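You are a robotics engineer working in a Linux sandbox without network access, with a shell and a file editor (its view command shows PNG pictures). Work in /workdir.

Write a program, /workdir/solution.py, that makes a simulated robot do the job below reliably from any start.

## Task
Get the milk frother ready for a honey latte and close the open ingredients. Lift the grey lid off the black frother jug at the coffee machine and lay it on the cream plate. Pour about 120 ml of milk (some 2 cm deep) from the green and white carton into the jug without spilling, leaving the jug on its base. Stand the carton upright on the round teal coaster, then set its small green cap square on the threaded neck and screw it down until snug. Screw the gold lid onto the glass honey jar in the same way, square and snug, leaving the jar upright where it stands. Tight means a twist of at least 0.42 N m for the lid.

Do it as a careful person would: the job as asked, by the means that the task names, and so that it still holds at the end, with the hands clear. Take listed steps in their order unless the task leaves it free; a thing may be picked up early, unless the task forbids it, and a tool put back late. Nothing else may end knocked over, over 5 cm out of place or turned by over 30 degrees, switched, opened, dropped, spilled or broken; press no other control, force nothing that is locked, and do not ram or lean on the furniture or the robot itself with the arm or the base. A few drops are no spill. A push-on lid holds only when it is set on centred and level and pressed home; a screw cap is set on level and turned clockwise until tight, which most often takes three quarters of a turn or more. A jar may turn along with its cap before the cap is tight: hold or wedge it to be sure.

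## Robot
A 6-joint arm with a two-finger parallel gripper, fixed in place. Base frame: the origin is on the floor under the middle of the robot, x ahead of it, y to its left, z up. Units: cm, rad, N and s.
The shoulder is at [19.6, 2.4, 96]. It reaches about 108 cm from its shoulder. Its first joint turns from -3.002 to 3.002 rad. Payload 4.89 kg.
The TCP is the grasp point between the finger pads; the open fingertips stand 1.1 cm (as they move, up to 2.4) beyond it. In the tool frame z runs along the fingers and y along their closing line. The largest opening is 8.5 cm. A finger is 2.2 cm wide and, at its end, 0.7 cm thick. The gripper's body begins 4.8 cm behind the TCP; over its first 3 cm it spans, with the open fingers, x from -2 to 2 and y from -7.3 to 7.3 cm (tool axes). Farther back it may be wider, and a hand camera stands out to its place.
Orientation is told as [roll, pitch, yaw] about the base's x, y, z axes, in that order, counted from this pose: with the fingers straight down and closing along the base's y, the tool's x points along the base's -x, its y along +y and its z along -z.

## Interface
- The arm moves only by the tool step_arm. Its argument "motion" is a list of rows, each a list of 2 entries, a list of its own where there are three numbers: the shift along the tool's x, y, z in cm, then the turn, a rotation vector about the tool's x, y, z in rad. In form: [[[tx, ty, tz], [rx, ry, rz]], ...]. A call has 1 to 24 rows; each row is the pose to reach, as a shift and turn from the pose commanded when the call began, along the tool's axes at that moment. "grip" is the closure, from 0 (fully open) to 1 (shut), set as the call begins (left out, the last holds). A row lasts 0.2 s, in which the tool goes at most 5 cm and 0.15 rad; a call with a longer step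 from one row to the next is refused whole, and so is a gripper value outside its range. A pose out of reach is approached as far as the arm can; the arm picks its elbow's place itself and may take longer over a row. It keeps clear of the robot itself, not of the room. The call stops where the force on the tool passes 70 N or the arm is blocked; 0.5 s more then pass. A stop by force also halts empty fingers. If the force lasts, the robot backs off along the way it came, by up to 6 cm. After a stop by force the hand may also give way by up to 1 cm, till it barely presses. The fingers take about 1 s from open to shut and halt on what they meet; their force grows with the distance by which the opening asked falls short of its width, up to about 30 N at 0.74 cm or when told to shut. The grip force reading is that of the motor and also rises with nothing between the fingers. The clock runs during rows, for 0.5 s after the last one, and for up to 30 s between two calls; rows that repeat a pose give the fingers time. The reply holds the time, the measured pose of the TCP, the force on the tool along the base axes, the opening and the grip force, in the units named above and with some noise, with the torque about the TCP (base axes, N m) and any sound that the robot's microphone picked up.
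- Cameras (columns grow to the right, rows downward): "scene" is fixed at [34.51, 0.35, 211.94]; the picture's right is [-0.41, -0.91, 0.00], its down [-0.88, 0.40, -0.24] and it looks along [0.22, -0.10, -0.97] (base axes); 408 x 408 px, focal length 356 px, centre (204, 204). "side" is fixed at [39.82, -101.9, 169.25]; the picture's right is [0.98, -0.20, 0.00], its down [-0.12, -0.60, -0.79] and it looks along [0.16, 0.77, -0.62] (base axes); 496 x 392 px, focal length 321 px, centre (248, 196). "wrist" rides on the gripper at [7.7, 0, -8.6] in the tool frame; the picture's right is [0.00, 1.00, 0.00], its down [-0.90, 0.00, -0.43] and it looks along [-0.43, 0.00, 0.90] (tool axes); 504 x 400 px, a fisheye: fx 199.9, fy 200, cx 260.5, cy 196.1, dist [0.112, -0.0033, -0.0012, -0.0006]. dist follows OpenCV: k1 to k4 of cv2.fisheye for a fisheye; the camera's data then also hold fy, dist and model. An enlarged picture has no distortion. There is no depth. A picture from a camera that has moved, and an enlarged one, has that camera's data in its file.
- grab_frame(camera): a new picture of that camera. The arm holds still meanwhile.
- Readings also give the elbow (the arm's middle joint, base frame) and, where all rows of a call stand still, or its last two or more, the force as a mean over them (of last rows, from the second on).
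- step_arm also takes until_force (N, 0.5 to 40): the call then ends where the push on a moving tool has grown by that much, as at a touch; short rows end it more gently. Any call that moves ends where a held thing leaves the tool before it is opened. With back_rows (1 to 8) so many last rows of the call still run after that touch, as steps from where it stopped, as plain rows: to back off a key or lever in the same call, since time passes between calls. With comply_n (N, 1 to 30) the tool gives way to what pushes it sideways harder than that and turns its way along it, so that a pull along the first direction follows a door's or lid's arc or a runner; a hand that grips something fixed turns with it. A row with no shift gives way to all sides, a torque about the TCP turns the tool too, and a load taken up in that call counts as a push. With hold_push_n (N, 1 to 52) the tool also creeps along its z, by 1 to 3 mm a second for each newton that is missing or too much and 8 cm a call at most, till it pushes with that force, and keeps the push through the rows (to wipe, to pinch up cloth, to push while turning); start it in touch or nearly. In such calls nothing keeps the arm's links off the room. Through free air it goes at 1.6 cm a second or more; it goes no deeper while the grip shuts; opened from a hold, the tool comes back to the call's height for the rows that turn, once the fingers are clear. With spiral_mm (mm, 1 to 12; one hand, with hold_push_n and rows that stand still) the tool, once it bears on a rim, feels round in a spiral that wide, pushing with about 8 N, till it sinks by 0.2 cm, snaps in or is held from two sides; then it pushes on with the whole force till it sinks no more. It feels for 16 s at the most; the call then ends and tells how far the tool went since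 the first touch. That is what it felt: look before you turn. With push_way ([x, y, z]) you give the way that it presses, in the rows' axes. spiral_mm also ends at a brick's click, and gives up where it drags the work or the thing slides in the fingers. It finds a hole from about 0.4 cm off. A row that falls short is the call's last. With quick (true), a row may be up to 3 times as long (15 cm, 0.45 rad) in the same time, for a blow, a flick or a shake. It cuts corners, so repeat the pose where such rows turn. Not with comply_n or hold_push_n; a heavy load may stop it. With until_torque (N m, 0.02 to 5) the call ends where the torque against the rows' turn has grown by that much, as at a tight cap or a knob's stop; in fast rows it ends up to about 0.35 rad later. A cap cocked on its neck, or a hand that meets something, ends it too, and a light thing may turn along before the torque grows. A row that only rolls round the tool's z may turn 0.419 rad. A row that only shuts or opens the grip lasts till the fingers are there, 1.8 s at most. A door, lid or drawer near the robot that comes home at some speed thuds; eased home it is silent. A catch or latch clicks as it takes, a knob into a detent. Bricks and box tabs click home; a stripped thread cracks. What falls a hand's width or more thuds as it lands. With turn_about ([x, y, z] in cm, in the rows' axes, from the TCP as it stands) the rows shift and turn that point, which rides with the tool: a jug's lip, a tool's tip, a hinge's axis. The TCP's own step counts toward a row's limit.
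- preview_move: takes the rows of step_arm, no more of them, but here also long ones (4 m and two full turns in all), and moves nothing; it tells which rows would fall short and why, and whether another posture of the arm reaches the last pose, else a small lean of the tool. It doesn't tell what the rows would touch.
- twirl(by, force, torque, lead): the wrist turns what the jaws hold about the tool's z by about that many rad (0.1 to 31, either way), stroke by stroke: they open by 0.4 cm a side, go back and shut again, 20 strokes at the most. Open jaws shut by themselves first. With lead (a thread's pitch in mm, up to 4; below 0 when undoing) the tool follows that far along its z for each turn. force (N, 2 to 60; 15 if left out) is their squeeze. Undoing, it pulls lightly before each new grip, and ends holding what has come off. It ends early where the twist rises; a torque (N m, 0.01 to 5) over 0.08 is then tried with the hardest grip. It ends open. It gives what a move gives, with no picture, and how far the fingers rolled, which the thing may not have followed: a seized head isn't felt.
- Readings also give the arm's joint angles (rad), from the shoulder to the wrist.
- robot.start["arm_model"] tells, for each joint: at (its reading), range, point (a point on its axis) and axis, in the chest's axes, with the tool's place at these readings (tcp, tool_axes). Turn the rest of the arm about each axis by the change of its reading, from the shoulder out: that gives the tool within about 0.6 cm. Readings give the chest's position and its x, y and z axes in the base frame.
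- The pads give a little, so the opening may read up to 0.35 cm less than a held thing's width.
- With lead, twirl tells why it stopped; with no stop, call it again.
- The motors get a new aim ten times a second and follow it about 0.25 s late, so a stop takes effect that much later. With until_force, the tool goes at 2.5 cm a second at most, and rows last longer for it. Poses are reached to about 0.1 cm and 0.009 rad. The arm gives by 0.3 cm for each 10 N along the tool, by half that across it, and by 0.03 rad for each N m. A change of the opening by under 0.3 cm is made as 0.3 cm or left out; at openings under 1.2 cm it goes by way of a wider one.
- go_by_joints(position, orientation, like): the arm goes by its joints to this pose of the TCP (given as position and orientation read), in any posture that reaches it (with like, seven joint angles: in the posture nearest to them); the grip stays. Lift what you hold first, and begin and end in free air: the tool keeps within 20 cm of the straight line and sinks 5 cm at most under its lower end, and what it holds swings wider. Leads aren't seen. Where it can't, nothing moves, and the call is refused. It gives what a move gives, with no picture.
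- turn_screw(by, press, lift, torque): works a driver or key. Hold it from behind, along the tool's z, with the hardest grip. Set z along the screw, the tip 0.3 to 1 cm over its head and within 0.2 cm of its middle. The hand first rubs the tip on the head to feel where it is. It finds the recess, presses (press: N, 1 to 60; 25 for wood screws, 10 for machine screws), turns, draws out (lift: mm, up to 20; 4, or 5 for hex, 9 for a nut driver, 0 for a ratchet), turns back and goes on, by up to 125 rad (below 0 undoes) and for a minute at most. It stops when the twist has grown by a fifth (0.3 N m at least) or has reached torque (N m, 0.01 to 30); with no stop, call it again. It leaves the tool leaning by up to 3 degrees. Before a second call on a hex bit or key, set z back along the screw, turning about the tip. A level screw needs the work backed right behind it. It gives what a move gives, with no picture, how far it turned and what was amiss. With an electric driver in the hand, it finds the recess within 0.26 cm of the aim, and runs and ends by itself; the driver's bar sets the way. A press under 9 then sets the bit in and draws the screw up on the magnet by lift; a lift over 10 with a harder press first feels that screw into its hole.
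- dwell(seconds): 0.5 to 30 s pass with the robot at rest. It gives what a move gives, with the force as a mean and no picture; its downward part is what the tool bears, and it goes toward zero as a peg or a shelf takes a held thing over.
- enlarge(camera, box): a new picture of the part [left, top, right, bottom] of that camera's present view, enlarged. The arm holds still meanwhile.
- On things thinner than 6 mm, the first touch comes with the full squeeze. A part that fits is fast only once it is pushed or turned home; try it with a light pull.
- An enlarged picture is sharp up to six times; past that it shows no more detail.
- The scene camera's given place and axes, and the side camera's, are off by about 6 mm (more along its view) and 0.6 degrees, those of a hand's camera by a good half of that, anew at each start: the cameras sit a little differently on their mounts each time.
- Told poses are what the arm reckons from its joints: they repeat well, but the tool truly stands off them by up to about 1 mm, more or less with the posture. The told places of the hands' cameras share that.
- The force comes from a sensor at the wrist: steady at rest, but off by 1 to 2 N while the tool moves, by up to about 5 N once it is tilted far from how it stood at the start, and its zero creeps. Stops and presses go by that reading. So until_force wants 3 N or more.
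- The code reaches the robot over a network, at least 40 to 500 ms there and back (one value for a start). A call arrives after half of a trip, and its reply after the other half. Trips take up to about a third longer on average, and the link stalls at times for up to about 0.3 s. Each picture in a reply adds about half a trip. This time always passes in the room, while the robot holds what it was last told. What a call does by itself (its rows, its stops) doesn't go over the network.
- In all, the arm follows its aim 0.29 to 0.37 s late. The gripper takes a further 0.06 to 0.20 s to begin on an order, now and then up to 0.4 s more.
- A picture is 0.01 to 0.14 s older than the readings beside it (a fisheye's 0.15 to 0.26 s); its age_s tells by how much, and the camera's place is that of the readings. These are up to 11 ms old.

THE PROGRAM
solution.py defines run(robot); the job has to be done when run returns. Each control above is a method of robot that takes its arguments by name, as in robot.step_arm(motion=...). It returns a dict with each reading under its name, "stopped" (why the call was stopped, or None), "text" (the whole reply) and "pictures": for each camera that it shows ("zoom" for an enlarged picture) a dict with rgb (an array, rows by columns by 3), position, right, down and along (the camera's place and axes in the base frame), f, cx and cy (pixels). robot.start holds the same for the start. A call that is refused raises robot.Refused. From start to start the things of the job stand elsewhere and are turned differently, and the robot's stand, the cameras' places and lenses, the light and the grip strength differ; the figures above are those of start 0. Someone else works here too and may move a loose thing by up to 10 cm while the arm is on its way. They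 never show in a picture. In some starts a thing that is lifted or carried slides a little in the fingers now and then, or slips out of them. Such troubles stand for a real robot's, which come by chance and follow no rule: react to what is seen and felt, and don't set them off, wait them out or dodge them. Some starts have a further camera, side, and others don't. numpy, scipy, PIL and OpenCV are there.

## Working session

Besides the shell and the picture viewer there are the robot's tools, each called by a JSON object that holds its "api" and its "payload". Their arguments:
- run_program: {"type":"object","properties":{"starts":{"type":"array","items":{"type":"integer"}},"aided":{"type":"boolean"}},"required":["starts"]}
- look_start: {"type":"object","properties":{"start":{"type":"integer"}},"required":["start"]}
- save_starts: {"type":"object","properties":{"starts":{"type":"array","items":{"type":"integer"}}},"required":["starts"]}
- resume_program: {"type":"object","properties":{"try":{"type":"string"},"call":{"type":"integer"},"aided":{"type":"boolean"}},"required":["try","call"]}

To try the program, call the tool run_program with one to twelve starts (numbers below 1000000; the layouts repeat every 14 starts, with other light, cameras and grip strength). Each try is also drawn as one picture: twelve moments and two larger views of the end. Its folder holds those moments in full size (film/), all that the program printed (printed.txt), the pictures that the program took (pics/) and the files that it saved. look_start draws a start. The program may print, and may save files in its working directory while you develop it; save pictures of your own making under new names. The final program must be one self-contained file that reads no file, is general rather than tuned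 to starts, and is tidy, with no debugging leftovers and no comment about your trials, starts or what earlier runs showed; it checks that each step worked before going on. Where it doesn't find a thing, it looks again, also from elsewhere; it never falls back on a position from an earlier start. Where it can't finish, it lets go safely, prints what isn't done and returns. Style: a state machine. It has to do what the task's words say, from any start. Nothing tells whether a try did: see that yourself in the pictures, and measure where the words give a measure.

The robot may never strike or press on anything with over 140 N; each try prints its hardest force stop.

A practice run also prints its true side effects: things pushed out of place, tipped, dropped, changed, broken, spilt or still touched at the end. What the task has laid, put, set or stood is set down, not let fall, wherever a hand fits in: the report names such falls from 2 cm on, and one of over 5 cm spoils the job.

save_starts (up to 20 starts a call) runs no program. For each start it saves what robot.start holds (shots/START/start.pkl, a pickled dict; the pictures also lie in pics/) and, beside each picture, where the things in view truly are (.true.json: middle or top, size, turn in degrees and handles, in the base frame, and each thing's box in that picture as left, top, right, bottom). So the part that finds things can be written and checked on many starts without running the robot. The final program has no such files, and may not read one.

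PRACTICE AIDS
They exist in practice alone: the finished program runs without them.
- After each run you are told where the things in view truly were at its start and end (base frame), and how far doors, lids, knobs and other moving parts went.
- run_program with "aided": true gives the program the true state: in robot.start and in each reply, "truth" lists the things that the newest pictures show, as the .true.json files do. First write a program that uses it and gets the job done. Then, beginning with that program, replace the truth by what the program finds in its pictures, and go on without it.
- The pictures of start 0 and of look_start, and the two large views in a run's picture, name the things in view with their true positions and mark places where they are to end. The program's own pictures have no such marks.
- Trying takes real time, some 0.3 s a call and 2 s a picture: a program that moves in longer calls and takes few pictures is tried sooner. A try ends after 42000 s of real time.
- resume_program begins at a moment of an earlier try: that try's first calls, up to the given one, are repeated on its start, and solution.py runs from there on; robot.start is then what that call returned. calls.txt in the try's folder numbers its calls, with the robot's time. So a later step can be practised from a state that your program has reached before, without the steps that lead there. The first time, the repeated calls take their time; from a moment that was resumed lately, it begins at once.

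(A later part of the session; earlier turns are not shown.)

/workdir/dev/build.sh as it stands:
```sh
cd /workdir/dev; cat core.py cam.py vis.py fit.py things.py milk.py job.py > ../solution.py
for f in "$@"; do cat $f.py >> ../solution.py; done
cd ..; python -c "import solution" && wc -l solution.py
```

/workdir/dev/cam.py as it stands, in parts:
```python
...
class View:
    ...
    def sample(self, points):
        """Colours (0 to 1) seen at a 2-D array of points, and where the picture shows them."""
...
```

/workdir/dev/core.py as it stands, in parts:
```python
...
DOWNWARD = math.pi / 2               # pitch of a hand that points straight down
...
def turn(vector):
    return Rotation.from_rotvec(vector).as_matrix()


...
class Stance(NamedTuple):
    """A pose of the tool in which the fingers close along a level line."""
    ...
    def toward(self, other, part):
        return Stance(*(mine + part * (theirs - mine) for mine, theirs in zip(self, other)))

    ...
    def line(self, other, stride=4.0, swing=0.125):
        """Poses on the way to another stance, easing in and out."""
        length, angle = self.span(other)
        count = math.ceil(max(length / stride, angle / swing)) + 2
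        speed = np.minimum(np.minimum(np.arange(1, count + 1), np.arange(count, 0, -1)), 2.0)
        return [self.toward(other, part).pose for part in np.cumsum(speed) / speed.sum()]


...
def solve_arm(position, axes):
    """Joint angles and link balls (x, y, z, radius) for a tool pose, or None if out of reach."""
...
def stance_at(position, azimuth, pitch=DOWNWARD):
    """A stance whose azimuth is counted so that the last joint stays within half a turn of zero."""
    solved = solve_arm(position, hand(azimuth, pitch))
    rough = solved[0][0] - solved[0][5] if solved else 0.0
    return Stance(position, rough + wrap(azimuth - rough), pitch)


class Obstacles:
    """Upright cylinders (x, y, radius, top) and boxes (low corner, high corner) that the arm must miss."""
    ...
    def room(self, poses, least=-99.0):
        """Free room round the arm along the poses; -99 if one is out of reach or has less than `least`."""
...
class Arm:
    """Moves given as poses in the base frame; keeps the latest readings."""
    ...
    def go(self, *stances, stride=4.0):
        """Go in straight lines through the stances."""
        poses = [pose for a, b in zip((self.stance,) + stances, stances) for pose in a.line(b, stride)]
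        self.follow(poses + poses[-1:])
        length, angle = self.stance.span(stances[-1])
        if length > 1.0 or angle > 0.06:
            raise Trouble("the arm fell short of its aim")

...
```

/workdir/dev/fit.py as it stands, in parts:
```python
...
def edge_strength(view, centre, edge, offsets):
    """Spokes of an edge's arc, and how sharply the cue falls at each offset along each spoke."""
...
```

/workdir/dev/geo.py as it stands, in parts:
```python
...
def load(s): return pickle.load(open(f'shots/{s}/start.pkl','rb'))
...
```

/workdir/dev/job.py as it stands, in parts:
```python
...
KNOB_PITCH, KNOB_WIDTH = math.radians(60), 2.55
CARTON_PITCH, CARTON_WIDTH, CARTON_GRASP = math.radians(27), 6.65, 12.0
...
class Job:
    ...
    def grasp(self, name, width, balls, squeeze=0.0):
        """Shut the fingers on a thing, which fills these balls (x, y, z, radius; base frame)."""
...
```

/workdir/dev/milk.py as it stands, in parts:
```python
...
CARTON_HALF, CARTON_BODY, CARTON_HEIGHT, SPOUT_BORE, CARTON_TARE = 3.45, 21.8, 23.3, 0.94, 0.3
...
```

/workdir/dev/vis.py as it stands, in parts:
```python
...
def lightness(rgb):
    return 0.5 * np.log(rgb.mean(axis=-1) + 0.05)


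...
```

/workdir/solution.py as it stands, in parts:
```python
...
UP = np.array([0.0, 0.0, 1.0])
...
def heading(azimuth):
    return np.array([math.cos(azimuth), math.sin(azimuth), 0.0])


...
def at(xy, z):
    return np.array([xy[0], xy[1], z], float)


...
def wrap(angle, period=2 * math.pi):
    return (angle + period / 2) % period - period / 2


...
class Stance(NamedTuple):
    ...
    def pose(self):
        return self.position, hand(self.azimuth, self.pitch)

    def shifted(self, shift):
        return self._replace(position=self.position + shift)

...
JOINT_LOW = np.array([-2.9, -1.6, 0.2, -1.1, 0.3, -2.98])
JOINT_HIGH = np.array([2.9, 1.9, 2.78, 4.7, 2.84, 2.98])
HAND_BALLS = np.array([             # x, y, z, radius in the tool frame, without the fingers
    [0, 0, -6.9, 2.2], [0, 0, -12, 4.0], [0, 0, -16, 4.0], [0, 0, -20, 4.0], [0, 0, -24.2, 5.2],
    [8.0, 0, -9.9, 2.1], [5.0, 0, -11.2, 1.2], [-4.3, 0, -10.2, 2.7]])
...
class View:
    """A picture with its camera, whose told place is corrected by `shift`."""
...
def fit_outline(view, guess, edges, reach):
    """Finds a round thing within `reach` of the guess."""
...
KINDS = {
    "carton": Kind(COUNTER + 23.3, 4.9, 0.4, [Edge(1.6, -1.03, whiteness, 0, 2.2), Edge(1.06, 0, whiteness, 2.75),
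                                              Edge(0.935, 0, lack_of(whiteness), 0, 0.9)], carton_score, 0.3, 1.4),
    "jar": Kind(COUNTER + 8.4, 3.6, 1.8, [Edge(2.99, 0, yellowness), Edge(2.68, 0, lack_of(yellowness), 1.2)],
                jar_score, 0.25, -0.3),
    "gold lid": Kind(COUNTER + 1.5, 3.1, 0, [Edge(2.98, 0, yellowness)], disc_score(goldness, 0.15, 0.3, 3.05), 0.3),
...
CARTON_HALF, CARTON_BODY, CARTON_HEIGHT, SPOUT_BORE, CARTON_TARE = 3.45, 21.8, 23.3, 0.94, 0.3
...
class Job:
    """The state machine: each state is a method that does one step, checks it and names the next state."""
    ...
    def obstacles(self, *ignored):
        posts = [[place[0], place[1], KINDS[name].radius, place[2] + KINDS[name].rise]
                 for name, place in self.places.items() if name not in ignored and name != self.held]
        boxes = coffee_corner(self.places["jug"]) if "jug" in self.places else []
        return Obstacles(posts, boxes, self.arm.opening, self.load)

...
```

View /workdir/dev/m.png

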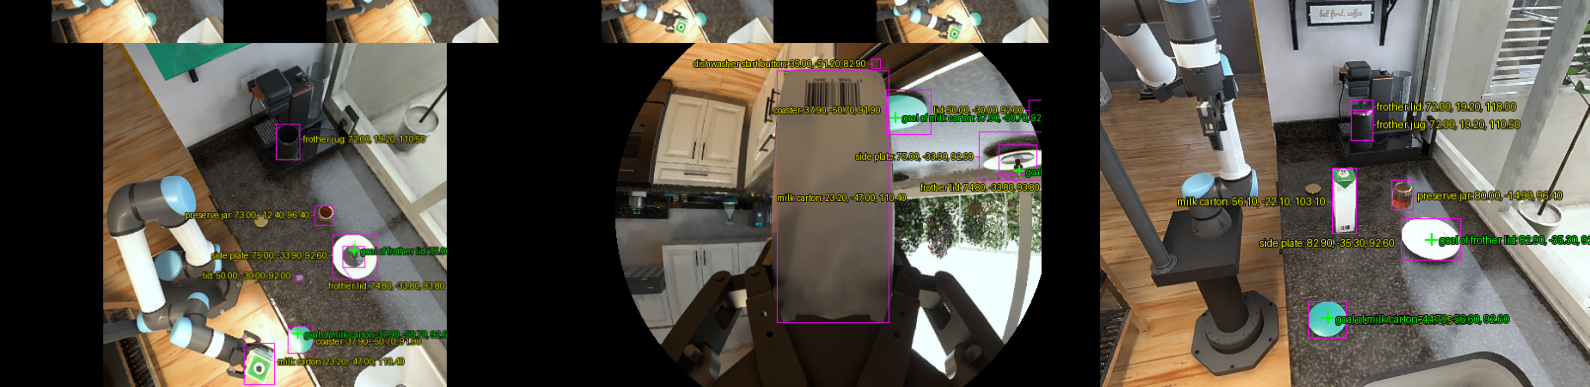

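```bash
cd /workdir; python - <<'EOF'
import cv2,numpy as np,pickle
d=pickle.load(open('shots/0/start.pkl','rb'))
ims=[]
for c,box in (('side',(0,60,200,330)),('scene',(0,150,260,408))):
    im=d['pictures'][c]['rgb'][:,:,::-1].copy(); l,t,r,b=box
    im=cv2.resize(im[t:b,l:r],None,fx=2.5,fy=2.5,interpolation=cv2.INTER_CUBIC)
    for u in range((l+19)//20*20,r,20): cv2.putText(im,str(u),(int((u-l)*2.5),12),0,.35,(0,255,255)); cv2.line(im,(int((u-l)*2.5),0),(int((u-l)*2.5),5),(0,255,255))
    for v in range((t+19)//20*20,b,20): cv2.putText(im,'-'+str(v),(0,int((v-t)*2.5)+3),0,.35,(0,255,255))
    ims.append(im[:645])
cv2.imwrite('dev/m.png',np.hstack(ims))
EOF
```

```text
(no output)
```

View /workdir/dev/m.png

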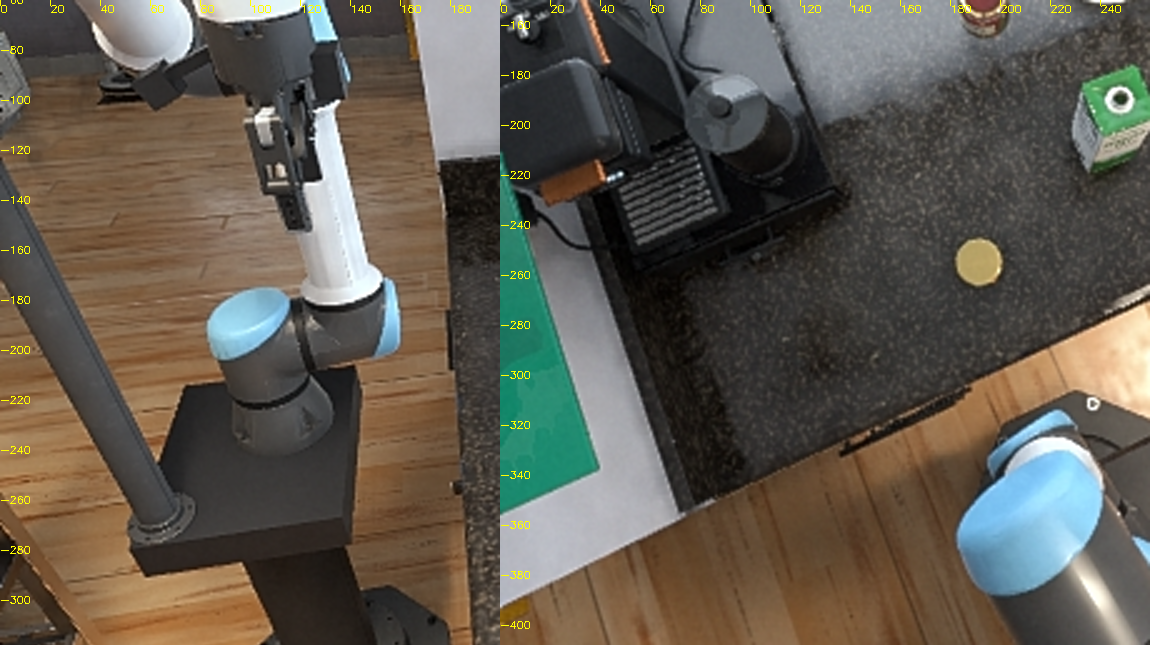

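```bash
cd /workdir; python - <<'EOF'
import numpy as np,pickle
p=pickle.load(open('shots/0/start.pkl','rb'))['pictures']['side']
def ray(u,v): return np.array(p['right'])*(u-p['cx'])/p['f']+np.array(p['down'])*(v-p['cy'])/p['f']+np.array(p['along'])
for uv in ((65,267),(113,231),(55,262),(73,257)):
    r=ray(*uv); print(uv,np.round(p['position']+r*(80-p['position'][2])/r[2],1))
EOF
cat > dev/x3.py <<'EOF'
def run(robot):
    arm=Arm(robot); rng=np.random.default_rng(1); out=[]
    home=stance_at(np.array([55.,-15,125]),0.0,0.8); arm.go(home)
    ob=Obstacles([[0,0,1,0]],[],6.6,())
    import pickle
    while len(out)<260:
        g=stance_at(np.array([rng.uniform(22,85),rng.uniform(-65,20),rng.uniform(97,132)]),rng.uniform(-3.1,3.1),rng.choice([CARTON_PITCH,CARTON_PITCH,KNOB_PITCH,DOWNWARD]))
        ps=[home.toward(g,k/12).pose for k in range(1,13)]
        if ob.room(ps)<0: continue
        s=solve_arm(*g.pose)
        if 0.8<s[0][4]<2.3 and s[0][2]<2.4 and s[0][0]>-1.6 and rng.random()<0.93: continue
        P,A=arm.aim
        t=robot.preview_move(motion=[[(A.T@(a-P)).tolist(),Rotation.from_matrix(A.T@b).as_rotvec().tolist()] for a,b in ps])['text']
        out.append((ps,t))
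    pickle.dump(out,open('prev.pkl','wb'))
    print(sum('short' in t for _,t in out))
EOF
sh dev/build.sh x3
```

```text
(65, 267) [ -8.7 -17.   80. ]
(113, 231) [ 5.6 -1.4 80. ]
(55, 262) [-12.8 -13.8  80. ]
(73, 257) [ -7.  -12.6  80. ]
1077 solution.py
```

{"api": "run_program", "payload": {"starts": [0]}}

```text
start 0: the program ran to its end; ended at 113 s after 261 calls; force stops 0; side effects: none; picture: runs/018_start0/film.png
truly, at the start (base frame, cm): frother lid middle [72.0, 19.2, 118.0], turned 0.0 degrees; side plate middle [82.9, -35.3, 92.6], turned 76.0 degrees; milk carton middle [56.1, -22.1, 103.1], turned 87.0 degrees; frother jug middle [72.0, 19.2, 110.5], turned 0.0 degrees; coaster middle [44.7, -56.6, 91.9], turned 118.0 degrees; preserve jar middle [80.0, -14.9, 96.4], turned -137.0 degrees
truly, at the end (base frame, cm): frother lid middle [72.0, 19.2, 118.0], turned 0.0 degrees; side plate middle [82.9, -35.3, 92.6], turned 76.0 degrees; milk carton middle [56.1, -22.1, 103.1], turned 87.0 degrees; frother jug middle [72.0, 19.2, 110.5], turned 0.0 degrees; coaster middle [44.7, -56.6, 91.9], turned 118.0 degrees; preserve jar middle [80.0, -14.9, 96.4], turned -137.0 degrees; lid middle [48.0, 0.0, 92.2], turned 0.0 degrees; lid middle [50.0, -30.0, 92.0], turned 0.0 degrees; frother button middle [66.8, 19.2, 101.8], slid to -0.0 (shut 0.0, open 0.2); milk frother base middle [72.0, 19.2, 102.0], turned -90.0 degrees
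truly, parts that move: frother button slides from 0 (shut) to 2 (open) mm: -0 at the start, -0 to -0 on the way, -0 at the end
61
```

```bash
cd /workdir; cat > dev/t11.py <<'EOF'
import sys; sys.path.insert(0,'/workdir')
from solution import *
import pickle,re
out=pickle.load(open('/workdir/runs/018_start0/prev.pkl','rb'))
print([t for _,t in out if 'short' in t][0][:400]); print([t for _,t in out if 'short' not in t][0][:200])
good=[];bad=[]
for ps,t in out:
    m=re.findall(r'row (\d+): ([^;]*)',t); first=int(m[0][0]) if m else 99
    for k,p in enumerate(ps,1):
        q,L=solve_arm(*p); H=np.c_[p[0]+HAND_BALLS[:,:3]@p[1].T,HAND_BALLS[:,3]]; B=np.vstack([L,H])
        mast=(np.hypot(B[:,0]+8.5,B[:,1]+16.5)-B[:,3]).min()
        hf=(np.linalg.norm(H[:,None,:3]-L[None,:6,:3],axis=2)-H[:,None,3]-L[None,:6,3]).min()
        if k<first: good.append(np.r_[q,mast,hf])
        elif k==first: bad.append((np.r_[q,mast,hf],m[0][1][:28]))
good=np.array(good); np.set_printoptions(suppress=True,linewidth=150)
print('good min',good.min(0).round(2),'max',good.max(0).round(2))
for b,why in sorted(bad,key=lambda b:b[0][4]): print(b.round(2),why[-12:])
pickle.dump((good,bad),open('/tmp/gb.pkl','wb'))
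EOF
python dev/t11.py
```

```text
would fall short: row 10, 11, 12 (row 10: the arm would meet the robot's body; short by 0.6 cm and 0.209 rad; another posture of the arm reaches the last pose)
every row is in reach
good min [-1.85 -0.97  0.31  0.12  0.47 -2.88  4.69  1.29] max [ 0.72  1.03  2.78  3.66  2.6   2.92 37.68  5.96]
[-1.89 -0.17  2.09  1.74  0.48 -1.78  4.44  5.96] et the robot
[-1.89 -0.39  1.95  0.96  0.65 -2.27  4.63  5.96] et the robot
[-1.91 -0.65  1.8   0.57  0.68 -2.27  8.72  5.96] et the robot
[-1.84 -0.5   1.71  0.59  0.7  -2.32  5.88  5.96] et the robot
[-1.89 -0.3   2.18  1.06  0.83 -2.58  4.69  5.96] et the robot
[-1.88 -1.03  2.45  1.04  1.19 -2.38 15.24  5.96] et the robot
[-1.   -0.18  1.53  1.23  1.73  2.16 16.88  5.96] nd (1 is at 
[ 0.55 -0.49  1.96  1.65  2.06  1.2   2.21  5.96] et the robot
[-1.09  0.45  0.83  0.49  2.44  2.49 18.7   1.91] et the robot
[-0.5   0.56  1.36  2.37  2.55  1.06 30.35  3.34] et the robot
[-0.74  0.77  1.    2.37  2.55  0.87 31.84  3.34] et the robot
[-1.07 -0.08  2.02  2.54  2.56  0.88 16.66  3.3 ] et the robot
[-0.4   0.25  1.78  2.31  2.56  1.24 22.66  3.28] et the robot
[-0.55  0.21  1.81  2.29  2.56  1.25 20.62  3.27] et the robot
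[-1.06  0.38  1.95  2.83  2.57  0.99 18.02  3.26] et the robot
[ 0.21 -0.21  2.16  2.21  2.57  1.26 11.43  3.26] et the robot
[ 0.5  -0.53  2.24  1.98  2.57  1.26  3.27  3.26] et the robot
[-0.91  0.12  1.72  2.11  2.57  1.26 17.31  3.25] et the robot
[-0.69  0.07  1.74  2.2   2.57  1.11 17.95  3.25] et the robot
[-0.47 -0.    1.96  2.53  2.57  0.91 17.6   3.24] et the robot
[-0.62  0.03  2.33  2.73  2.57  1.14 17.81  3.21] et the robot
[ 0.59 -0.23  2.36  2.7   2.57  0.92  8.3   3.2 ] et the robot
[-0.41  0.18  1.44  1.98  2.57  1.15 20.95  3.2 ] et the robot
[ 0.05  0.11  2.06  2.53  2.57  1.15 20.73  3.19] et the robot
[-0.02  0.05  1.92  2.33  2.58  1.16 19.02  3.18] et the robot
[ 0.26  0.37  1.9   2.62  2.58  1.16 30.97  3.18] et the robot
[-1.03  0.05  1.6   1.96  2.59  1.21 16.85  3.12] et the robot
[-0.53  1.22  0.26  2.01  2.59  0.97 38.78  3.11] et the robot
[-0.13 -0.39  2.28  2.42  2.59  0.97 14.29  3.11] et the robot
[-0.44  0.17  1.71  2.4   2.59  0.97 20.55  3.1 ] et the robot
[ 0.18 -0.29  1.87  1.86  2.59  1.25 10.19  3.08] et the robot
[-0.54 -0.    1.58  1.98  2.59  1.11 17.62  3.06] et the robot
[-0.61  0.18  1.47  1.91  2.59  1.27 19.69  3.06] et the robot
[-0.04  0.32  1.5   2.22  2.6   1.11 27.55  3.06] et the robot
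[-0.33  0.23  2.02  2.49  2.6   1.3  22.82  3.03] et the robot
[-0.06  0.36  1.74  2.31  2.6   1.32 28.72  3.01] et the robot
[ 0.01  0.21  1.45  1.86  2.6   1.34 24.02  3.  ] et the robot
[-0.03  0.3   1.31  1.81  2.6   1.34 27.06  3.  ] et the robot
[-0.49  0.42  1.64  2.26  2.6   1.34 26.52  3.  ] et the robot
[-0.73  0.08  1.51  1.95  2.6   1.15 17.88  3.  ] et the robot
[-0.41  0.27  1.33  1.79  2.61  1.35 23.2   2.99] et the robot
[ 0.45 -0.24  2.49  2.44  2.61  1.36  8.87  2.99] et the robot
[ 0.11  0.02  1.79  1.98  2.61  1.37 18.07  2.98] et the robot
[ 0.53 -0.27  2.35  2.23  2.61  1.39  7.1   2.97] et the robot
[-0.64  0.21  1.3   1.62  2.61  1.43 19.95  2.95] et the robot
[ 0.2  -0.07  2.31  2.35  2.61  1.44 15.1   2.95] et the robot
[-0.09  0.14  1.73  1.95  2.61  1.48 21.33  2.93] et the robot
[-0.49  0.13  1.35  1.52  2.61  1.52 19.52  2.93] et the robot
[-0.26  0.06  1.58  1.66  2.62  1.55 18.83  2.92] et the robot
[-0.35 -0.14  2.18  2.34  2.62  1.22 16.31  2.91] et the robot
[-0.77  0.34  1.45  2.22  2.62  1.09 21.28  2.9 ] et the robot
[-0.74  0.4   1.82  2.5   2.62  1.25 22.83  2.89] et the robot
[-0.37 -0.31  1.97  1.94  2.62  1.25 16.5   2.89] et the robot
[ 0.06  0.4   1.21  1.87  2.62  1.27 31.07  2.87] et the robot
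[-0.42  0.42  1.67  2.36  2.62  1.27 27.29  2.87] et the robot
[ 0.25  0.53  1.66  2.45  2.62  1.28 34.25  2.87] et the robot
[-0.39  0.59  1.06  2.05  2.63  1.12 32.44  2.85] et the robot
[-0.52  1.27  0.41  2.08  2.63  1.12 39.16  2.85] et the robot
[-0.92  0.43  1.64  2.47  2.63  1.13 21.05  2.84] et the robot
[-0.65  0.37  1.59  2.3   2.64  1.19 23.34  2.77] et the robot
[-1.02  0.13  1.84  2.3   2.64  1.2  16.73  2.75] et the robot
```

```bash
cd /workdir
cat dev/tplan.py; python - <<'EOF'
import pickle
L=pickle.load(open('/workdir/dev/layouts.pkl','rb')); print(type(L),len(L)); print(list(L.items())[0] if isinstance(L,dict) else L[0])
EOF
```

```text
import sys,time,pickle; sys.path.insert(0,'/workdir')
from solution import *
L=pickle.load(open('dev/layouts.pkl','rb'))
for k,l in sorted(L.items()):
    job=Job.__new__(Job); job.held=None; job.load=(); job.arm=type('A',(),{'opening':8.5})()
    job.places={n:at(l[m],KINDS[n].level) for n,m in {'carton':'carton','jar':'jar','gold lid':'gold','cap':'cap','plate':'plate','coaster':'coaster','jug':'jug'}.items()}
    neck=job.places['carton']; foot=neck-CARTON_HEIGHT*UP; out=[]
    for face in math.radians(l['yaw'])+np.arange(4)*math.pi/2:
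        g=stance_at(foot+12*UP-.6*heading(face),face,CARTON_PITCH); ps=[g.shifted(-9*g.pose[1][:,2]).pose,g.pose,g.shifted(6*UP).pose]
        r=job.obstacles('carton').room(ps)
        if r>-90: out.append('%4.0f: %4.1f q%s'%(math.degrees(wrap(face)),r,solve_arm(*ps[0])[0].round(1)))
    print(k,*out)
<class 'dict'> 14
(1, {'jug': [72.0, 19.2], 'carton': [51.4, -15.5], 'jar': [70.2, -13.4], 'plate': [88.0, -35.2], 'coaster': [43.3, -44.0], 'gold': [48.0, 0.0], 'cap': [50.0, -30.0], 'yaw': 113.0})
```

```bash
cd /workdir; cat > dev/tplan.py <<'EOF'
import sys,time,pickle; sys.path.insert(0,'/workdir')
import solution
from solution import *
solution.JOINT_LOW[:]=[-1.8,-1.6,0.2,-1.1,0.3,-2.98]; solution.JOINT_HIGH[4]=2.5
L=pickle.load(open('dev/layouts.pkl','rb'))
for k,l in sorted(L.items()):
    job=Job.__new__(Job); job.held=None; job.load=(); job.arm=type('A',(),{'opening':8.5})()
    job.places={n:at(l[m],KINDS[n].level) for n,m in {'carton':'carton','jar':'jar','gold lid':'gold','cap':'cap','plate':'plate','coaster':'coaster','jug':'jug'}.items()}
    neck=job.places['carton']; foot=neck-CARTON_HEIGHT*UP; out=[]
    for face in math.radians(l['yaw'])+np.arange(4)*math.pi/2:
        g=stance_at(foot+12*UP-.6*heading(face),face,CARTON_PITCH)
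        rs=[]
        for back in (9,6.5):
            ps=[g.shifted(-back*g.pose[1][:,2]).pose,g.pose,g.shifted(6*UP).pose]
            rs.append(job.obstacles('carton').room(ps))
        s=[solve_arm(*p) for p in ps]
        if all(s): out.append('%4.0f: %s q3 %.2f q5 %.2f|'%(math.degrees(wrap(face)),np.round(rs,1),max(a[0][2] for a in s),s[1][0][4]))
    print(k,l['carton'],*out)
EOF
python dev/tplan.py
```

```text
0 [56.1, -22.1]   87: [8.2 8.2] q3 1.31 q5 0.97|  177: [-99. -99.] q3 0.82 q5 1.96|  -93: [-99. -99.] q3 2.04 q5 2.63|   -3: [10.4 10.4] q3 2.53 q5 0.73|
1 [51.4, -15.5]  113: [-99. -99.] q3 1.31 q5 1.24| -157: [1.7 0.7] q3 1.30 q5 2.19|  -67: [-99.    5.8] q3 2.40 q5 2.37|   23: [11.9 11.9] q3 2.43 q5 0.47|
2 [57.6, -25.4]  -83: [-99. -99.] q3 2.09 q5 2.49|    7: [6.3 6.3] q3 2.36 q5 0.58|   97: [6.4 6.4] q3 1.03 q5 1.09|
3 [43.2, -9.0] -120: [5.1 5.8] q3 1.91 q5 2.50|   60: [13.1 13.1] q3 2.13 q5 0.79|  150: [-99. -99.] q3 1.48 q5 1.61|
4 [73.5, -9.4]   -4: [7.1 7.1] q3 2.25 q5 1.22|   86: [2.1 2.1] q3 1.09 q5 0.72|  -94: [-99. -99.] q3 1.41 q5 2.67|
5 [65.5, -21.8]  -19: [8.3 8.3] q3 2.38 q5 1.25|   71: [10.6 10.6] q3 1.32 q5 0.71| -109: [-99. -99.] q3 1.52 q5 2.66|
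6 [49.7, -9.4]   24: [9.2 9.2] q3 2.54 q5 0.47|  114: [9.8 9.8] q3 1.47 q5 1.20| -156: [6.8 6.8] q3 1.37 q5 2.13|  -66: [-99. -99.] q3 2.42 q5 2.47|
7 [46.3, -10.9] -126: [6.1 6.1] q3 1.78 q5 2.46|  -36: [  8.9 -99. ] q3 2.78 q5 1.65|   54: [9.1 9.1] q3 2.13 q5 0.69|  144: [-99. -99.] q3 1.37 q5 1.55|
8 [48.0, -16.3] -110: [-99. -99.] q3 2.00 q5 2.64|  -20: [-99. -99.] q3 2.79 q5 0.99|   70: [7.7 7.7] q3 1.82 q5 0.85|  160: [-99. -99.] q3 1.22 q5 1.76|
9 [58.3, -15.9] -106: [-99. -99.] q3 1.76 q5 2.65|  -16: [8.9 8.9] q3 2.60 q5 1.17|   74: [6.9 6.9] q3 1.58 q5 0.76|
10 [38.5, -21.4]   18: [-99. -99.] q3 2.36 q5 0.60|  108: [-99. -99.] q3 1.55 q5 1.39| -162: [10.5 10.5] q3 1.68 q5 2.28|  -72: [9.5 9.5] q3 2.67 q5 2.18|
11 [77.6, -16.6]  -37: [0.3 0.3] q3 1.99 q5 1.87|   53: [8.5 8.5] q3 1.50 q5 0.48|
12 [56.2, 3.9]  -34: [3.8 3.8] q3 2.45 q5 2.17|   56: [6.8 6.8] q3 2.26 q5 0.48|  146: [-99. -99.] q3 1.14 q5 1.33| -124: [-5.2 -5.2] q3 1.32 q5 2.30|
13 [39.3, -31.3]    3: [-99. -99.] q3 2.39 q5 0.49|   93: [-99. -99.] q3 1.36 q5 1.30| -177: [6.2 6.2] q3 1.42 q5 2.24|  -87: [9.8 9.8] q3 2.49 q5 2.29|
```

```bash
cd /workdir; cat > dev/t12.py <<'EOF'
import sys,time,pickle; sys.path.insert(0,'/workdir')
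import solution
from solution import *
solution.JOINT_LOW[:]=[-1.8,-1.6,0.2,-1.1,0.3,-2.98]; solution.JOINT_HIGH[4]=2.48
L=pickle.load(open('dev/layouts.pkl','rb'))
for k,l in sorted(L.items()):
    job=Job.__new__(Job); job.held=None; job.load=(); job.arm=type('A',(),{'opening':8.5})()
    job.places={n:at(l[m],KINDS[n].level) for n,m in {'carton':'carton','jar':'jar','gold lid':'gold','cap':'cap','plate':'plate','coaster':'coaster','jug':'jug'}.items()}
    neck=job.places['carton']; foot=neck-CARTON_HEIGHT*UP; line=''
    ob=job.obstacles('carton'); ok=[]
    for face in np.radians(np.arange(-180,180,5)):
        g=stance_at(foot+12*UP-.6*heading(face),face,CARTON_PITCH)
        ok.append(max(ob.room([g.shifted(-back*g.pose[1][:,2]).pose,g.pose,g.shifted(6*UP).pose]) for back in (9,6.5))>0.8)
    print('%2d'%k,''.join('#' if o else '.' for o in ok),'%.0f%%'%(100*np.reshape(ok,(4,-1)).any(0).mean()))
EOF
python dev/t12.py
```

```text
 0 ##########............#####################################............. 100%
 1 ....#######............####################################............. 100%
 2 ..#######............######################################............. 100%
 3 .###########.............###...........###################.............. 100%
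 4 .........................################################............... 100%
 5 .......###............###################################............... 100%
 6 .#######.................######....#########################............ 100%
 7 ############............#####........######################............. 100%
 8 ##########.............#######...#########################.............# 100%
 9 .##########............#####################################............ 100%
10 ########.............####................##############..............### 100%
11 ..............................########################.................. 100%
12 ............................####################################........ 100%
13 ######............########...#........################.............##### 100%
```

```bash
cd /workdir; python - <<'EOF'
import pickle,glob,numpy as np
TN={'carton':'milk carton','jar':'preserve jar','gold lid':'gold','cap':'cap','plate':'side plate','coaster':'coaster','jug lid':'frother lid','jug':'frother jug'}
for D in sorted(glob.glob('runs/01[2345]_start*')):
    try: d=pickle.load(open(D+'/rec.pkl','rb'))
    except Exception as e: print(D,e); continue
    last={}
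    if isinstance(d,list):
        for e in d:
            for t in (e['truth'] if isinstance(e['truth'],list) else e['truth'].values()):
                n=t['name']+str(round(max(t['size'])))
                if n in last and np.linalg.norm(np.subtract(t['centre'],last[n]))>1: print(D,e['tag'],n,last[n],t['centre'])
                last[n]=t['centre']
        continue
    for e in d['rec']:
        h=e.get('snap',{}).get('held','?')
        for n,t in e['truth'].items():
            if n in last and np.linalg.norm(np.subtract(t['centre'],last[n]))>1 and h!='?' and TN.get(h)!=n: print(D,e['n'],n,last[n],t['centre'])
            last[n]=t['centre']
EOF
```

```text
Traceback (most recent call last):
  File "<stdin>", line 10, in <module>
KeyError: 'size'
```

```bash
cd /workdir; python - <<'EOF'
import pickle,glob,numpy as np
TN={'carton':'milk carton','jar':'preserve jar','gold lid':'gold','cap':'cap','plate':'side plate','coaster':'coaster','jug lid':'frother lid','jug':'frother jug'}
for D in sorted(glob.glob('runs/01[2345]_start*')):
    try: d=pickle.load(open(D+'/rec.pkl','rb'))
    except Exception as e: print(D,e); continue
    last={}
    if isinstance(d,list):
        for e in d:
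            for n,t in (e['truth'].items() if isinstance(e['truth'],dict) else [(t['name'],t) for t in e['truth']]):
                if 'centre' not in t or n=='lid': continue
                if n in last and np.linalg.norm(np.subtract(t['centre'],last[n]))>1: print(D,e['tag'],n,last[n],t['centre'])
                last[n]=t['centre']
        continue
    for e in d['rec']:
        h=e.get('snap',{}).get('held','?')
        for n,t in e['truth'].items():
            if n in last and np.linalg.norm(np.subtract(t['centre'],last[n]))>1 and h!='?' and TN.get(h)!=n: print(D,e['n'],n,last[n],t['centre'])
            last[n]=t['centre']
EOF
```

```text
runs/012_start14 gold_lo coffee pod [67.3, 23.9, 94.2] [78.3, 24.2, 94.2]
runs/012_start16 gold_lo coffee pod [62.3, 23.9, 94.2] [67.5, 35.8, 94.2]
runs/012_start18 gold_lo coffee pod [67.3, 18.9, 94.2] [72.5, 30.8, 94.2]
runs/012_start19 gold_hi coffee pod [72.0, 34.8, 94.2] [72.3, 28.9, 94.2]
runs/012_start19 gold_lo coffee pod [72.3, 28.9, 94.2] [77.5, 40.8, 94.2]
runs/012_start20 gold_hi coffee pod [67.3, 17.9, 94.2] [67.2, 23.9, 94.2]
runs/012_start21 gold_lo coffee pod [72.3, 28.9, 94.2] [77.5, 40.8, 94.2]
runs/012_start23 gold_hi coffee pod [66.9, 35.7, 94.2] [67.3, 23.9, 94.2]
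runs/012_start23 gold_lo coffee pod [67.3, 23.9, 94.2] [72.6, 24.0, 94.2]
runs/012_start24 gold_lo coffee pod [62.3, 23.9, 94.2] [67.6, 24.0, 94.2]
runs/012_start25 gold_hi coffee pod [67.0, 34.8, 94.2] [67.3, 28.9, 94.2]
runs/012_start25 gold_lo coffee pod [67.3, 28.9, 94.2] [72.5, 40.8, 94.2]
runs/012_start27 gold_hi coffee pod [67.0, 29.8, 94.2] [67.3, 23.9, 94.2]
runs/012_start27 gold_lo coffee pod [67.3, 23.9, 94.2] [78.3, 24.2, 94.2]
runs/015_start37 53 preserve jar [62.0, 3.6, 96.4] [61.2, 2.5, 96.4]
```

```bash
cd /workdir; cat > dev/recs.py <<'EOF'
import sys; sys.path.insert(0,'/workdir')
from solution import *
import pickle,glob
np.set_printoptions(suppress=True,linewidth=160,precision=2)
def load(D):
    rec=pickle.load(open(D+'/rec.pkl','rb'))['rec']
    for e in rec:
        if 'pic' in e: e['pic']['rgb']=cv2.imdecode(e['pic']['rgb'],1)
    return rec
def view(e): return View(e['pic'],e['axes']@e['mount'])
def runs(p): return sorted(glob.glob('/workdir/runs/'+p))
EOF
cat > dev/t13.py <<'EOF'
from recs import *
for D in runs('015*'):
    rec=load(D)
    for name,key,half in (('cap','cap',0.45),('gold lid','gold',0.75)):
        o=[]
        for e in rec:
            if 'pic' in e and e['snap']['held']==name and e['by'][1] in('take_top','screw_top'):
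                g=e['tcp']+e['axes']@e['snap']['in_hand']; v=view(e)
                f=fit_outline(v,g,KINDS[name].edges,0.8); s=e['axes'].T@(f.centre-g)
                ray=e['axes'].T@(g-v.position)
                tr=e['axes'].T@(np.array(e['truth'][key]['centre'])+half*UP-g)
                o.append((s,f.support,f.growth,tr,ray))
        if len(o)==2:
            a,b=o; print(D[-2:],name,'ref',a[0][:2],'%.2f g%.3f'%a[1:3],'later',b[0][:2],'%.2f g%.3f'%b[1:3],'dz %.2f'%(-(b[0][0]-a[0][0])*a[4][2]/a[4][0]),'dz(growth) %.2f'%(-(b[2]-a[2])*a[4][2]),'true',(b[3]-a[3]))
EOF
sh dev/build.sh >/dev/null; cd dev; python t13.py
```

```text
28 cap ref [-0.05  0.06] 0.83 g-0.017 later [-0.06  0.04] 0.97 g-0.014 dz -0.01 dz(growth) -0.03 true [-0.06 -0.04  0.01]
28 gold lid ref [ 0.01 -0.11] 0.83 g-0.001 later [-0.93 -0.06] 0.49 g-0.007 dz -1.18 dz(growth) 0.06 true [-0.09 -0.05 -0.69]
29 cap ref [-0.01 -0.05] 0.83 g-0.010 later [0.19 0.01] 1.00 g-0.029 dz 0.26 dz(growth) 0.19 true [0.07 0.06 0.21]
30 cap ref [ 0.01 -0.  ] 0.92 g-0.013 later [ 0.1  -0.03] 1.00 g-0.012 dz 0.12 dz(growth) -0.01 true [-0.03 -0.06 -0.  ]
30 gold lid ref [0.07 0.1 ] 0.82 g0.005 later [-0.08  0.01] 0.81 g0.027 dz -0.17 dz(growth) -0.19 true [-0.21  0.03 -0.2 ]
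31 cap ref [ 0.07 -0.04] 0.83 g-0.014 later [ 0.01 -0.02] 0.94 g-0.009 dz -0.07 dz(growth) -0.05 true [0.01 0.   0.04]
31 gold lid ref [ 0.1  -0.12] 0.81 g0.002 later [0.07 0.  ] 0.81 g0.005 dz -0.04 dz(growth) -0.03 true [0.03 0.03 0.08]
32 cap ref [-0.   -0.04] 0.80 g-0.014 later [ 0.06 -0.06] 0.98 g-0.013 dz 0.09 dz(growth) -0.02 true [ 0.02  0.01 -0.01]
32 gold lid ref [0.04 0.03] 0.85 g-0.003 later [ 0.1 -0.1] 0.82 g-0.002 dz 0.08 dz(growth) -0.00 true [ 0.1  -0.02  0.1 ]
33 cap ref [0.02 0.08] 0.92 g-0.013 later [ 0.09 -0.  ] 1.00 g-0.013 dz 0.09 dz(growth) 0.00 true [-0.03 -0.03  0.09]
33 gold lid ref [0.09 0.08] 0.83 g0.004 later [0.06 0.02] 0.79 g0.012 dz -0.03 dz(growth) -0.07 true [-0.08 -0.05 -0.  ]
35 cap ref [-0.01 -0.03] 0.92 g-0.013 later [0.12 0.04] 0.97 g-0.021 dz 0.17 dz(growth) 0.08 true [ 0.04 -0.05  0.16]
37 cap ref [-0.03 -0.01] 0.91 g-0.013 later [0.02 0.  ] 0.94 g-0.011 dz 0.07 dz(growth) -0.02 true [0.02 0.04 0.08]
```

```bash
cd /workdir/dev; cat > t13.py <<'EOF'
from recs import *
def fit_height(view, guess, edges, reach):
    heights=np.arange(-reach,reach,0.02); offsets=np.arange(-8,9)*max(e.radius for e in edges)/100
    sc=[]
    for h in heights:
        s=np.vstack([edge_strength(view,guess+h*UP,e,offsets)[1] for e in edges])[:,6:11].mean(axis=1)
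        sc.append(np.mean(s/(abs(s)+0.02)))
    sc=ndimage.gaussian_filter1d(sc,2); return heights[np.argmax(sc)],max(sc)
for D in runs('015*'):
    rec=load(D); p0=[e for e in rec if 'pic' in e][0]; v0=View(p0['pic']); R0=v0.axes.T@p0['axes']; t0=v0.axes.T@(p0['tcp']-v0.position)
    for name,key,half in (('cap','cap',0.45),('gold lid','gold',0.75)):
        o=[]
        for e in rec:
            if 'pic' in e and e['snap']['held']==name and e['by'][1] in('take_top','screw_top'):
                v=View(e['pic']); A=v.axes@R0; P=v.position+v.axes@t0; v=view(e)
                g=P+A@e['snap']['in_hand']
                f=fit_outline(v,g,KINDS[name].edges,0.8); s=A.T@(f.centre-g)
                tr=A.T@(np.array(e['truth'][key]['centre'])+half*UP-g)
                o.append((s[:2],fit_height(v,g,KINDS[name].edges,1.0),tr,P-e['tcp']))
        if len(o)==2:
            a,b=o; print(D[-2:],name,a[0],b[0],np.array(a[1]),np.array(b[1]),'dz %.2f'%(a[1][0]-b[1][0]),'true',(b[2]-a[2])[2].round(2),a[3],b[3])
print(e['reply'].keys() if 'pic' in e else [x for x in rec if 'pic' in x][-1]['reply'])
EOF
python t13.py
```

```text
28 cap [-0.09  0.08] [-0.08  0.08] [0.12 0.27] [0.12 0.33] dz 0.00 true 0.02 [-0.04  0.03  0.  ] [-0.02 -0.04  0.01]
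28 gold lid [-0.08 -0.1 ] [-0.91  0.01] [0.08 0.47] [0.72 0.43] dz -0.64 true -0.64 [0.1  0.04 0.01] [ 0.06 -0.06  0.06]
29 cap [-0.02  0.06] [0.13 0.05] [0.02 0.33] [-0.18  0.49] dz 0.20 true 0.19 [-0.09 -0.07 -0.01] [-0.02 -0.06 -0.03]
30 cap [ 0.08 -0.03] [ 0.1  -0.03] [-0.12  0.44] [-0.16  0.56] dz 0.04 true 0.01 [ 0.05 -0.05  0.  ] [-0.   -0.01  0.01]
30 gold lid [ 0.12 -0.  ] [-0.09 -0.02] [-0.18  0.47] [0.08 0.41] dz -0.26 true -0.22 [-0.03 -0.11  0.03] [-0.04 -0.01  0.  ]
31 cap [0.06 0.  ] [ 0.08 -0.  ] [-0.1   0.38] [-0.12  0.54] dz 0.02 true 0.07 [-0.04 -0.02  0.01] [0.04 0.01 0.03]
31 gold lid [ 0.12 -0.  ] [0.12 0.01] [-0.18  0.44] [-0.2   0.38] dz 0.02 true 0.1 [-0.08  0.1  -0.02] [ 0.03  0.05 -0.  ]
32 cap [ 0.07 -0.08] [ 0.08 -0.09] [-0.08  0.31] [-0.12  0.4 ] dz 0.04 true -0.01 [ 0.07 -0.04 -0.01] [ 0.01  0.03 -0.01]
32 gold lid [ 0.11 -0.09] [ 0.11 -0.1 ] [-0.16  0.52] [-0.16  0.39] dz 0.00 true 0.1 [-0.03 -0.14 -0.  ] [ 0.    0.02 -0.  ]
33 cap [0.   0.04] [0.02 0.04] [0.   0.44] [-0.04  0.55] dz 0.04 true 0.09 [ 0.05  0.01 -0.05] [-0.02 -0.05 -0.05]
33 gold lid [-0.02  0.02] [-0.03  0.03] [0.02 0.55] [0.02 0.41] dz 0.00 true 0.01 [ 0.1  -0.03 -0.03] [-0.   -0.08 -0.02]
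35 cap [-0.03  0.04] [0.09 0.05] [0.04 0.42] [-0.14  0.48] dz 0.18 true 0.2 [ 0.07  0.01 -0.07] [ 0.   -0.01 -0.02]
37 cap [-0.06 -0.01] [-0.02 -0.02] [0.06 0.4 ] [0.   0.49] dz 0.06 true 0.11 [-0.01 -0.01 -0.02] [-0.04 -0.01  0.01]
{'stopped': None, 'text': '6.36 times; it has an f, cx and cy of its own', '6.36 times; it has an f, cx and cy of its own': ''}
```

```bash
cd /workdir/dev; cat > t14.py <<'EOF'
from recs import *
rec=load(runs('015_start32')[0])
for i,e in enumerate(rec):
    if 'pic' in e and i<75:
        v=View(e['pic']); print(e['n'],e['call'][:4],rec[i-1]['by'][1][:6],e['axes'].T@(v.position-e['tcp']),Rotation.from_matrix(e['axes'].T@v.axes).as_rotvec().round(4)*100, e['pic']['position'])
print([e['reply'] for e in rec if e['call']=='grab_frame'][0])
EOF
python t14.py | cut -c1-200
```

```text
2 grab follow [ 7.72 -0.03 -8.55] [-34.63 -34.94 154.31] [ 42.29 -42.08 142.51]
4 grab follow [ 7.66 -0.05 -8.56] [-34.74 -34.79 154.28] [ 48.34 -22.01 142.55]
6 grab follow [ 7.65 -0.03 -8.55] [-34.73 -34.78 154.31] [ 48.34  -0.04 142.51]
8 grab follow [ 7.71 -0.03 -8.52] [-34.91 -34.79 154.37] [ 64.75  -3.58 138.55]
10 grab follow [ 7.72 -0.03 -8.53] [-34.93 -34.77 154.25] [ 71.57 -16.67 132.38]
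11 enla spot [ 7.72 -0.03 -8.53] [-34.9  -34.77 154.25] [ 71.57 -16.67 132.38]
13 enla follow [ 7.71 -0.03 -8.54] [-34.99 -34.68 154.29] [ 74.6  -17.21 129.81]
15 enla follow [ 7.64 -0.07 -8.55] [-34.74 -34.85 154.12] [ 65.95  -7.12 129.82]
17 enla follow [ 7.68  0.02 -8.54] [-35.17 -34.98 154.11] [ 79.13  -4.64 129.78]
21 grab follow [ 7.69 -0.05 -8.54] [-34.7  -34.86 154.31] [ 63.4    5.3  134.51]
22 enla spot [ 7.69 -0.04 -8.54] [-34.7  -34.87 154.34] [ 63.39   5.3  134.51]
28 grab follow [ 7.68 -0.06 -8.53] [-34.89 -34.84 154.06] [ 78.64 -35.89 118.91]
29 enla spot [ 7.68 -0.08 -8.52] [-34.89 -34.77 154.06] [ 78.64 -35.91 118.9 ]
31 enla follow [ 7.73 -0.02 -8.51] [-34.73 -35.01 154.15] [ 79.58 -36.04 106.53]
36 grab follow [ 7.65 -0.05 -8.55] [-34.64 -34.85 154.13] [ 79.58 -36.1  106.5 ]
39 grab follow [ 7.67 -0.05 -8.52] [-34.89 -34.94 154.26] [ 66.6   -6.23 132.44]
40 enla spot [ 7.66 -0.06 -8.52] [-34.87 -34.93 154.27] [ 66.6   -6.24 132.44]
41 enla measur [ 7.66 -0.06 -8.52] [-34.86 -34.93 154.27] [ 66.6   -6.24 132.44]
43 grab follow [ 7.73 -0.03 -8.56] [-34.75 -34.82 154.16] [ 53.75  -8.06 104.67]
47 grab twist [ 7.73 -0.05 -8.58] [-34.88 -34.68 154.21] [ 61.69  -8.61 100.54]
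51 grab follow [ 7.75 -0.04 -8.59] [-34.64 -34.74 154.21] [ 60.14   2.35 114.56]
54 grab follow [ 7.72 -0.   -8.51] [-34.78 -34.81 154.08] [ 20.55 -45.91 107.25]
55 enla spot [ 7.72  0.01 -8.51] [-34.8  -34.78 154.09] [ 20.56 -45.9  107.25]
56 enla measur [ 7.72  0.02 -8.51] [-34.81 -34.76 154.09] [ 20.57 -45.9  107.25]
58 grab follow [ 7.76 -0.07 -8.63] [-34.71 -34.69 154.36] [ 22.01 -64.15 113.27]
59 enla spot [ 7.76 -0.06 -8.64] [-34.67 -34.72 154.37] [ 22.   -64.15 113.27]
65 grab follow [ 7.73 -0.01 -8.54] [-34.84 -34.85 154.16] [ 34.44 -37.59 105.33]
68 grab follow [ 7.65  0.01 -8.55] [-34.77 -35.07 154.27] [ 45.1  -28.62 121.08]
69 enla spot [ 7.64  0.   -8.55] [-34.81 -35.08 154.28] [ 45.1  -28.63 121.08]
71 enla follow [ 7.64 -0.01 -8.55] [-34.8  -35.07 154.26] [ 45.43 -28.71 107.65]
74 enla twist [ 7.65 -0.   -8.54] [-34.73 -35.   154.27] [ 45.34 -28.91 102.68]
{'stopped': None, 'text': 'taken', 'taken': ''}
```

```bash
cd /workdir/dev; cat > t14.py <<'EOF'
from recs import *
da=[];db=[];ra=[];rb=[]
for D in runs('015*'):
    rec=load(D); pics=[e for e in rec if 'pic' in e]
    t0=np.mean([View(e['pic']).axes.T@(e['tcp']-View(e['pic']).position) for e in pics],0)
    R0=Rotation.from_matrix([View(e['pic']).axes.T@e['axes'] for e in pics]).mean().as_matrix()
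    P=A=None; prev=None
    for i,e in enumerate(rec):
        if 'pic' in e:
            v=View(e['pic']); Pc=v.position+v.axes@t0; Ac=v.axes@R0
            if P is None: P,A=Pc,Ac; prev=None
            if 'pic' not in rec[i-1]:
                cur=(A.T@(e['tcp']-P),A.T@(Pc-P),Rotation.from_matrix(A.T@e['axes']).as_rotvec(),Rotation.from_matrix(A.T@Ac).as_rotvec())
                if prev is not None and moved<12: da.append(cur[0]-prev[0]); db.append(cur[1]-prev[1]); ra.append(cur[2]-prev[2]); rb.append(cur[3]-prev[3])
                prev=cur; moved=0
        elif 'motion' in e['args'] and P is not None:
            t,r=e['args']['motion'][-1]; P=P+A@t; A=A@turn(r); moved+=np.linalg.norm(t)+20*np.linalg.norm(r)
            if e['reply']['stopped'] or 'hold_push_n' in e['args'] or e['snap']['held']=='carton': P=None
np.set_printoptions(precision=4)
print(len(da),np.std(da,0),np.std(db,0),np.std(ra,0),np.std(rb,0))
EOF
python t14.py
```

```text
33 [0.0538 0.0438 0.0396] [0.046  0.0396 0.0355] [0.0024 0.0026 0.0017] [0.0026 0.0025 0.0016]
```

```bash
cd /workdir/dev; cat > t15.py <<'EOF'
from recs import *
import time
from scipy import optimize
def print_slip(before, after, foot, grasp):
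    ahead, side = heading(grasp.azimuth), heading(grasp.azimuth + math.pi / 2)
    across, height = np.meshgrid(np.arange(-2.9, 3.0, 0.12), np.arange(0.3, 11.0, 0.12))
    face = foot - CARTON_HALF * ahead + across[..., None] * side + height[..., None] * UP

    def marks(view, points):
        rgb, shown = view.sample(points)
        light = lightness(rgb)
        return (cv2.GaussianBlur(light, (0, 0), 1.0) - cv2.GaussianBlur(light, (0, 0), 4.0)) * shown

    def moved(points, drop, lean):
        return grasp.position - drop * UP + (points - grasp.position) @ turn(lean * side).T

    pattern = marks(before, face)
    def likeness(slip):
        seen = marks(after, moved(face, *slip))
        return (pattern * seen).sum() / (np.linalg.norm(pattern) * np.linalg.norm(seen) + 1e-6)
    rough = max(((drop, lean) for drop in np.arange(-2, 4, 0.2) for lean in np.arange(-0.2, 0.21, 0.04)), key=likeness)
    best = max((np.add(rough,(drop, lean)) for drop in np.arange(-.3, .31, 0.1) for lean in np.arange(-0.04, 0.041, 0.01)), key=likeness)
    return best, likeness(best)
for D in runs('015*'):
    rec=load(D); ref=None
    for e in rec:
        if e['call']=='grab_frame' and e['snap']['held']=='carton':
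            v=view(e); t=e['truth']['milk carton']; loc=e['axes'].T@(np.array(t['centre'])-e['tcp'])
            if ref is None:
                ref=v; A=e['axes']; l0=loc; az=math.atan2(-A[0,1],A[1,1]); g=Stance(e['tcp'],az,CARTON_PITCH); foot=e['snap']['places']['carton']-CARTON_HEIGHT*UP; continue
            v.position,v.axes=ref.position,ref.axes; t0=time.time()
            s,l=print_slip(ref,v,foot,g); d=A@(loc-l0)
            print(D[-2:],e['n'],'drop %.2f lean %.1f like %.2f'%(s[0],math.degrees(s[1]),l),'true drop %.2f fwd %.2f tilt %d'%(-d[2],d@heading(az),t['tilt']),'%.1fs'%(time.time()-t0))
EOF
python t15.py
```

```text
28 51 drop -0.00 lean 0.0 like 0.94 true drop 0.07 fwd -0.01 tilt 0 0.2s
28 55 drop 1.50 lean -2.9 like 0.93 true drop 1.44 fwd -0.06 tilt 2 0.2s
28 59 drop 1.50 lean -2.3 like 0.95 true drop 1.49 fwd -0.05 tilt 3 0.2s
29 51 drop -0.00 lean 0.0 like 0.97 true drop 0.12 fwd 0.03 tilt 0 0.2s
29 54 drop -0.00 lean 0.0 like 0.93 true drop 0.12 fwd 0.03 tilt 0 0.2s
30 51 drop -0.00 lean 0.0 like 0.92 true drop 0.01 fwd -0.05 tilt 1 0.2s
30 55 drop -0.00 lean 0.0 like 0.86 true drop 0.07 fwd -0.03 tilt 1 0.2s
31 53 drop -0.00 lean 0.0 like 0.96 true drop 0.06 fwd -0.01 tilt 0 0.2s
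31 56 drop -0.00 lean 0.0 like 0.83 true drop 0.11 fwd -0.02 tilt 1 0.2s
32 51 drop -0.00 lean 0.0 like 0.90 true drop 0.11 fwd 0.00 tilt 0 0.2s
32 54 drop -0.00 lean 0.0 like 0.85 true drop 0.03 fwd 0.03 tilt 0 0.2s
32 58 drop -0.00 lean 0.0 like 0.91 true drop 0.13 fwd 0.04 tilt 0 0.2s
33 51 drop -0.00 lean 0.0 like 0.90 true drop -0.02 fwd 0.04 tilt 0 0.2s
33 55 drop 0.30 lean -2.3 like 0.78 true drop -0.02 fwd 0.02 tilt 0 0.2s
34 51 drop -0.00 lean 0.0 like 0.95 true drop 0.04 fwd 0.01 tilt 0 0.2s
35 51 drop 0.30 lean -0.6 like 0.91 true drop 0.36 fwd -0.00 tilt 0 0.2s
35 54 drop 0.30 lean 0.0 like 0.91 true drop 0.28 fwd -0.04 tilt 0 0.2s
37 51 drop -1.30 lean 4.0 like 0.16 true drop 5.51 fwd 0.12 tilt 4 0.2s
37 54 drop -0.10 lean 0.0 like 0.16 true drop 5.91 fwd -0.01 tilt 2 0.2s
```

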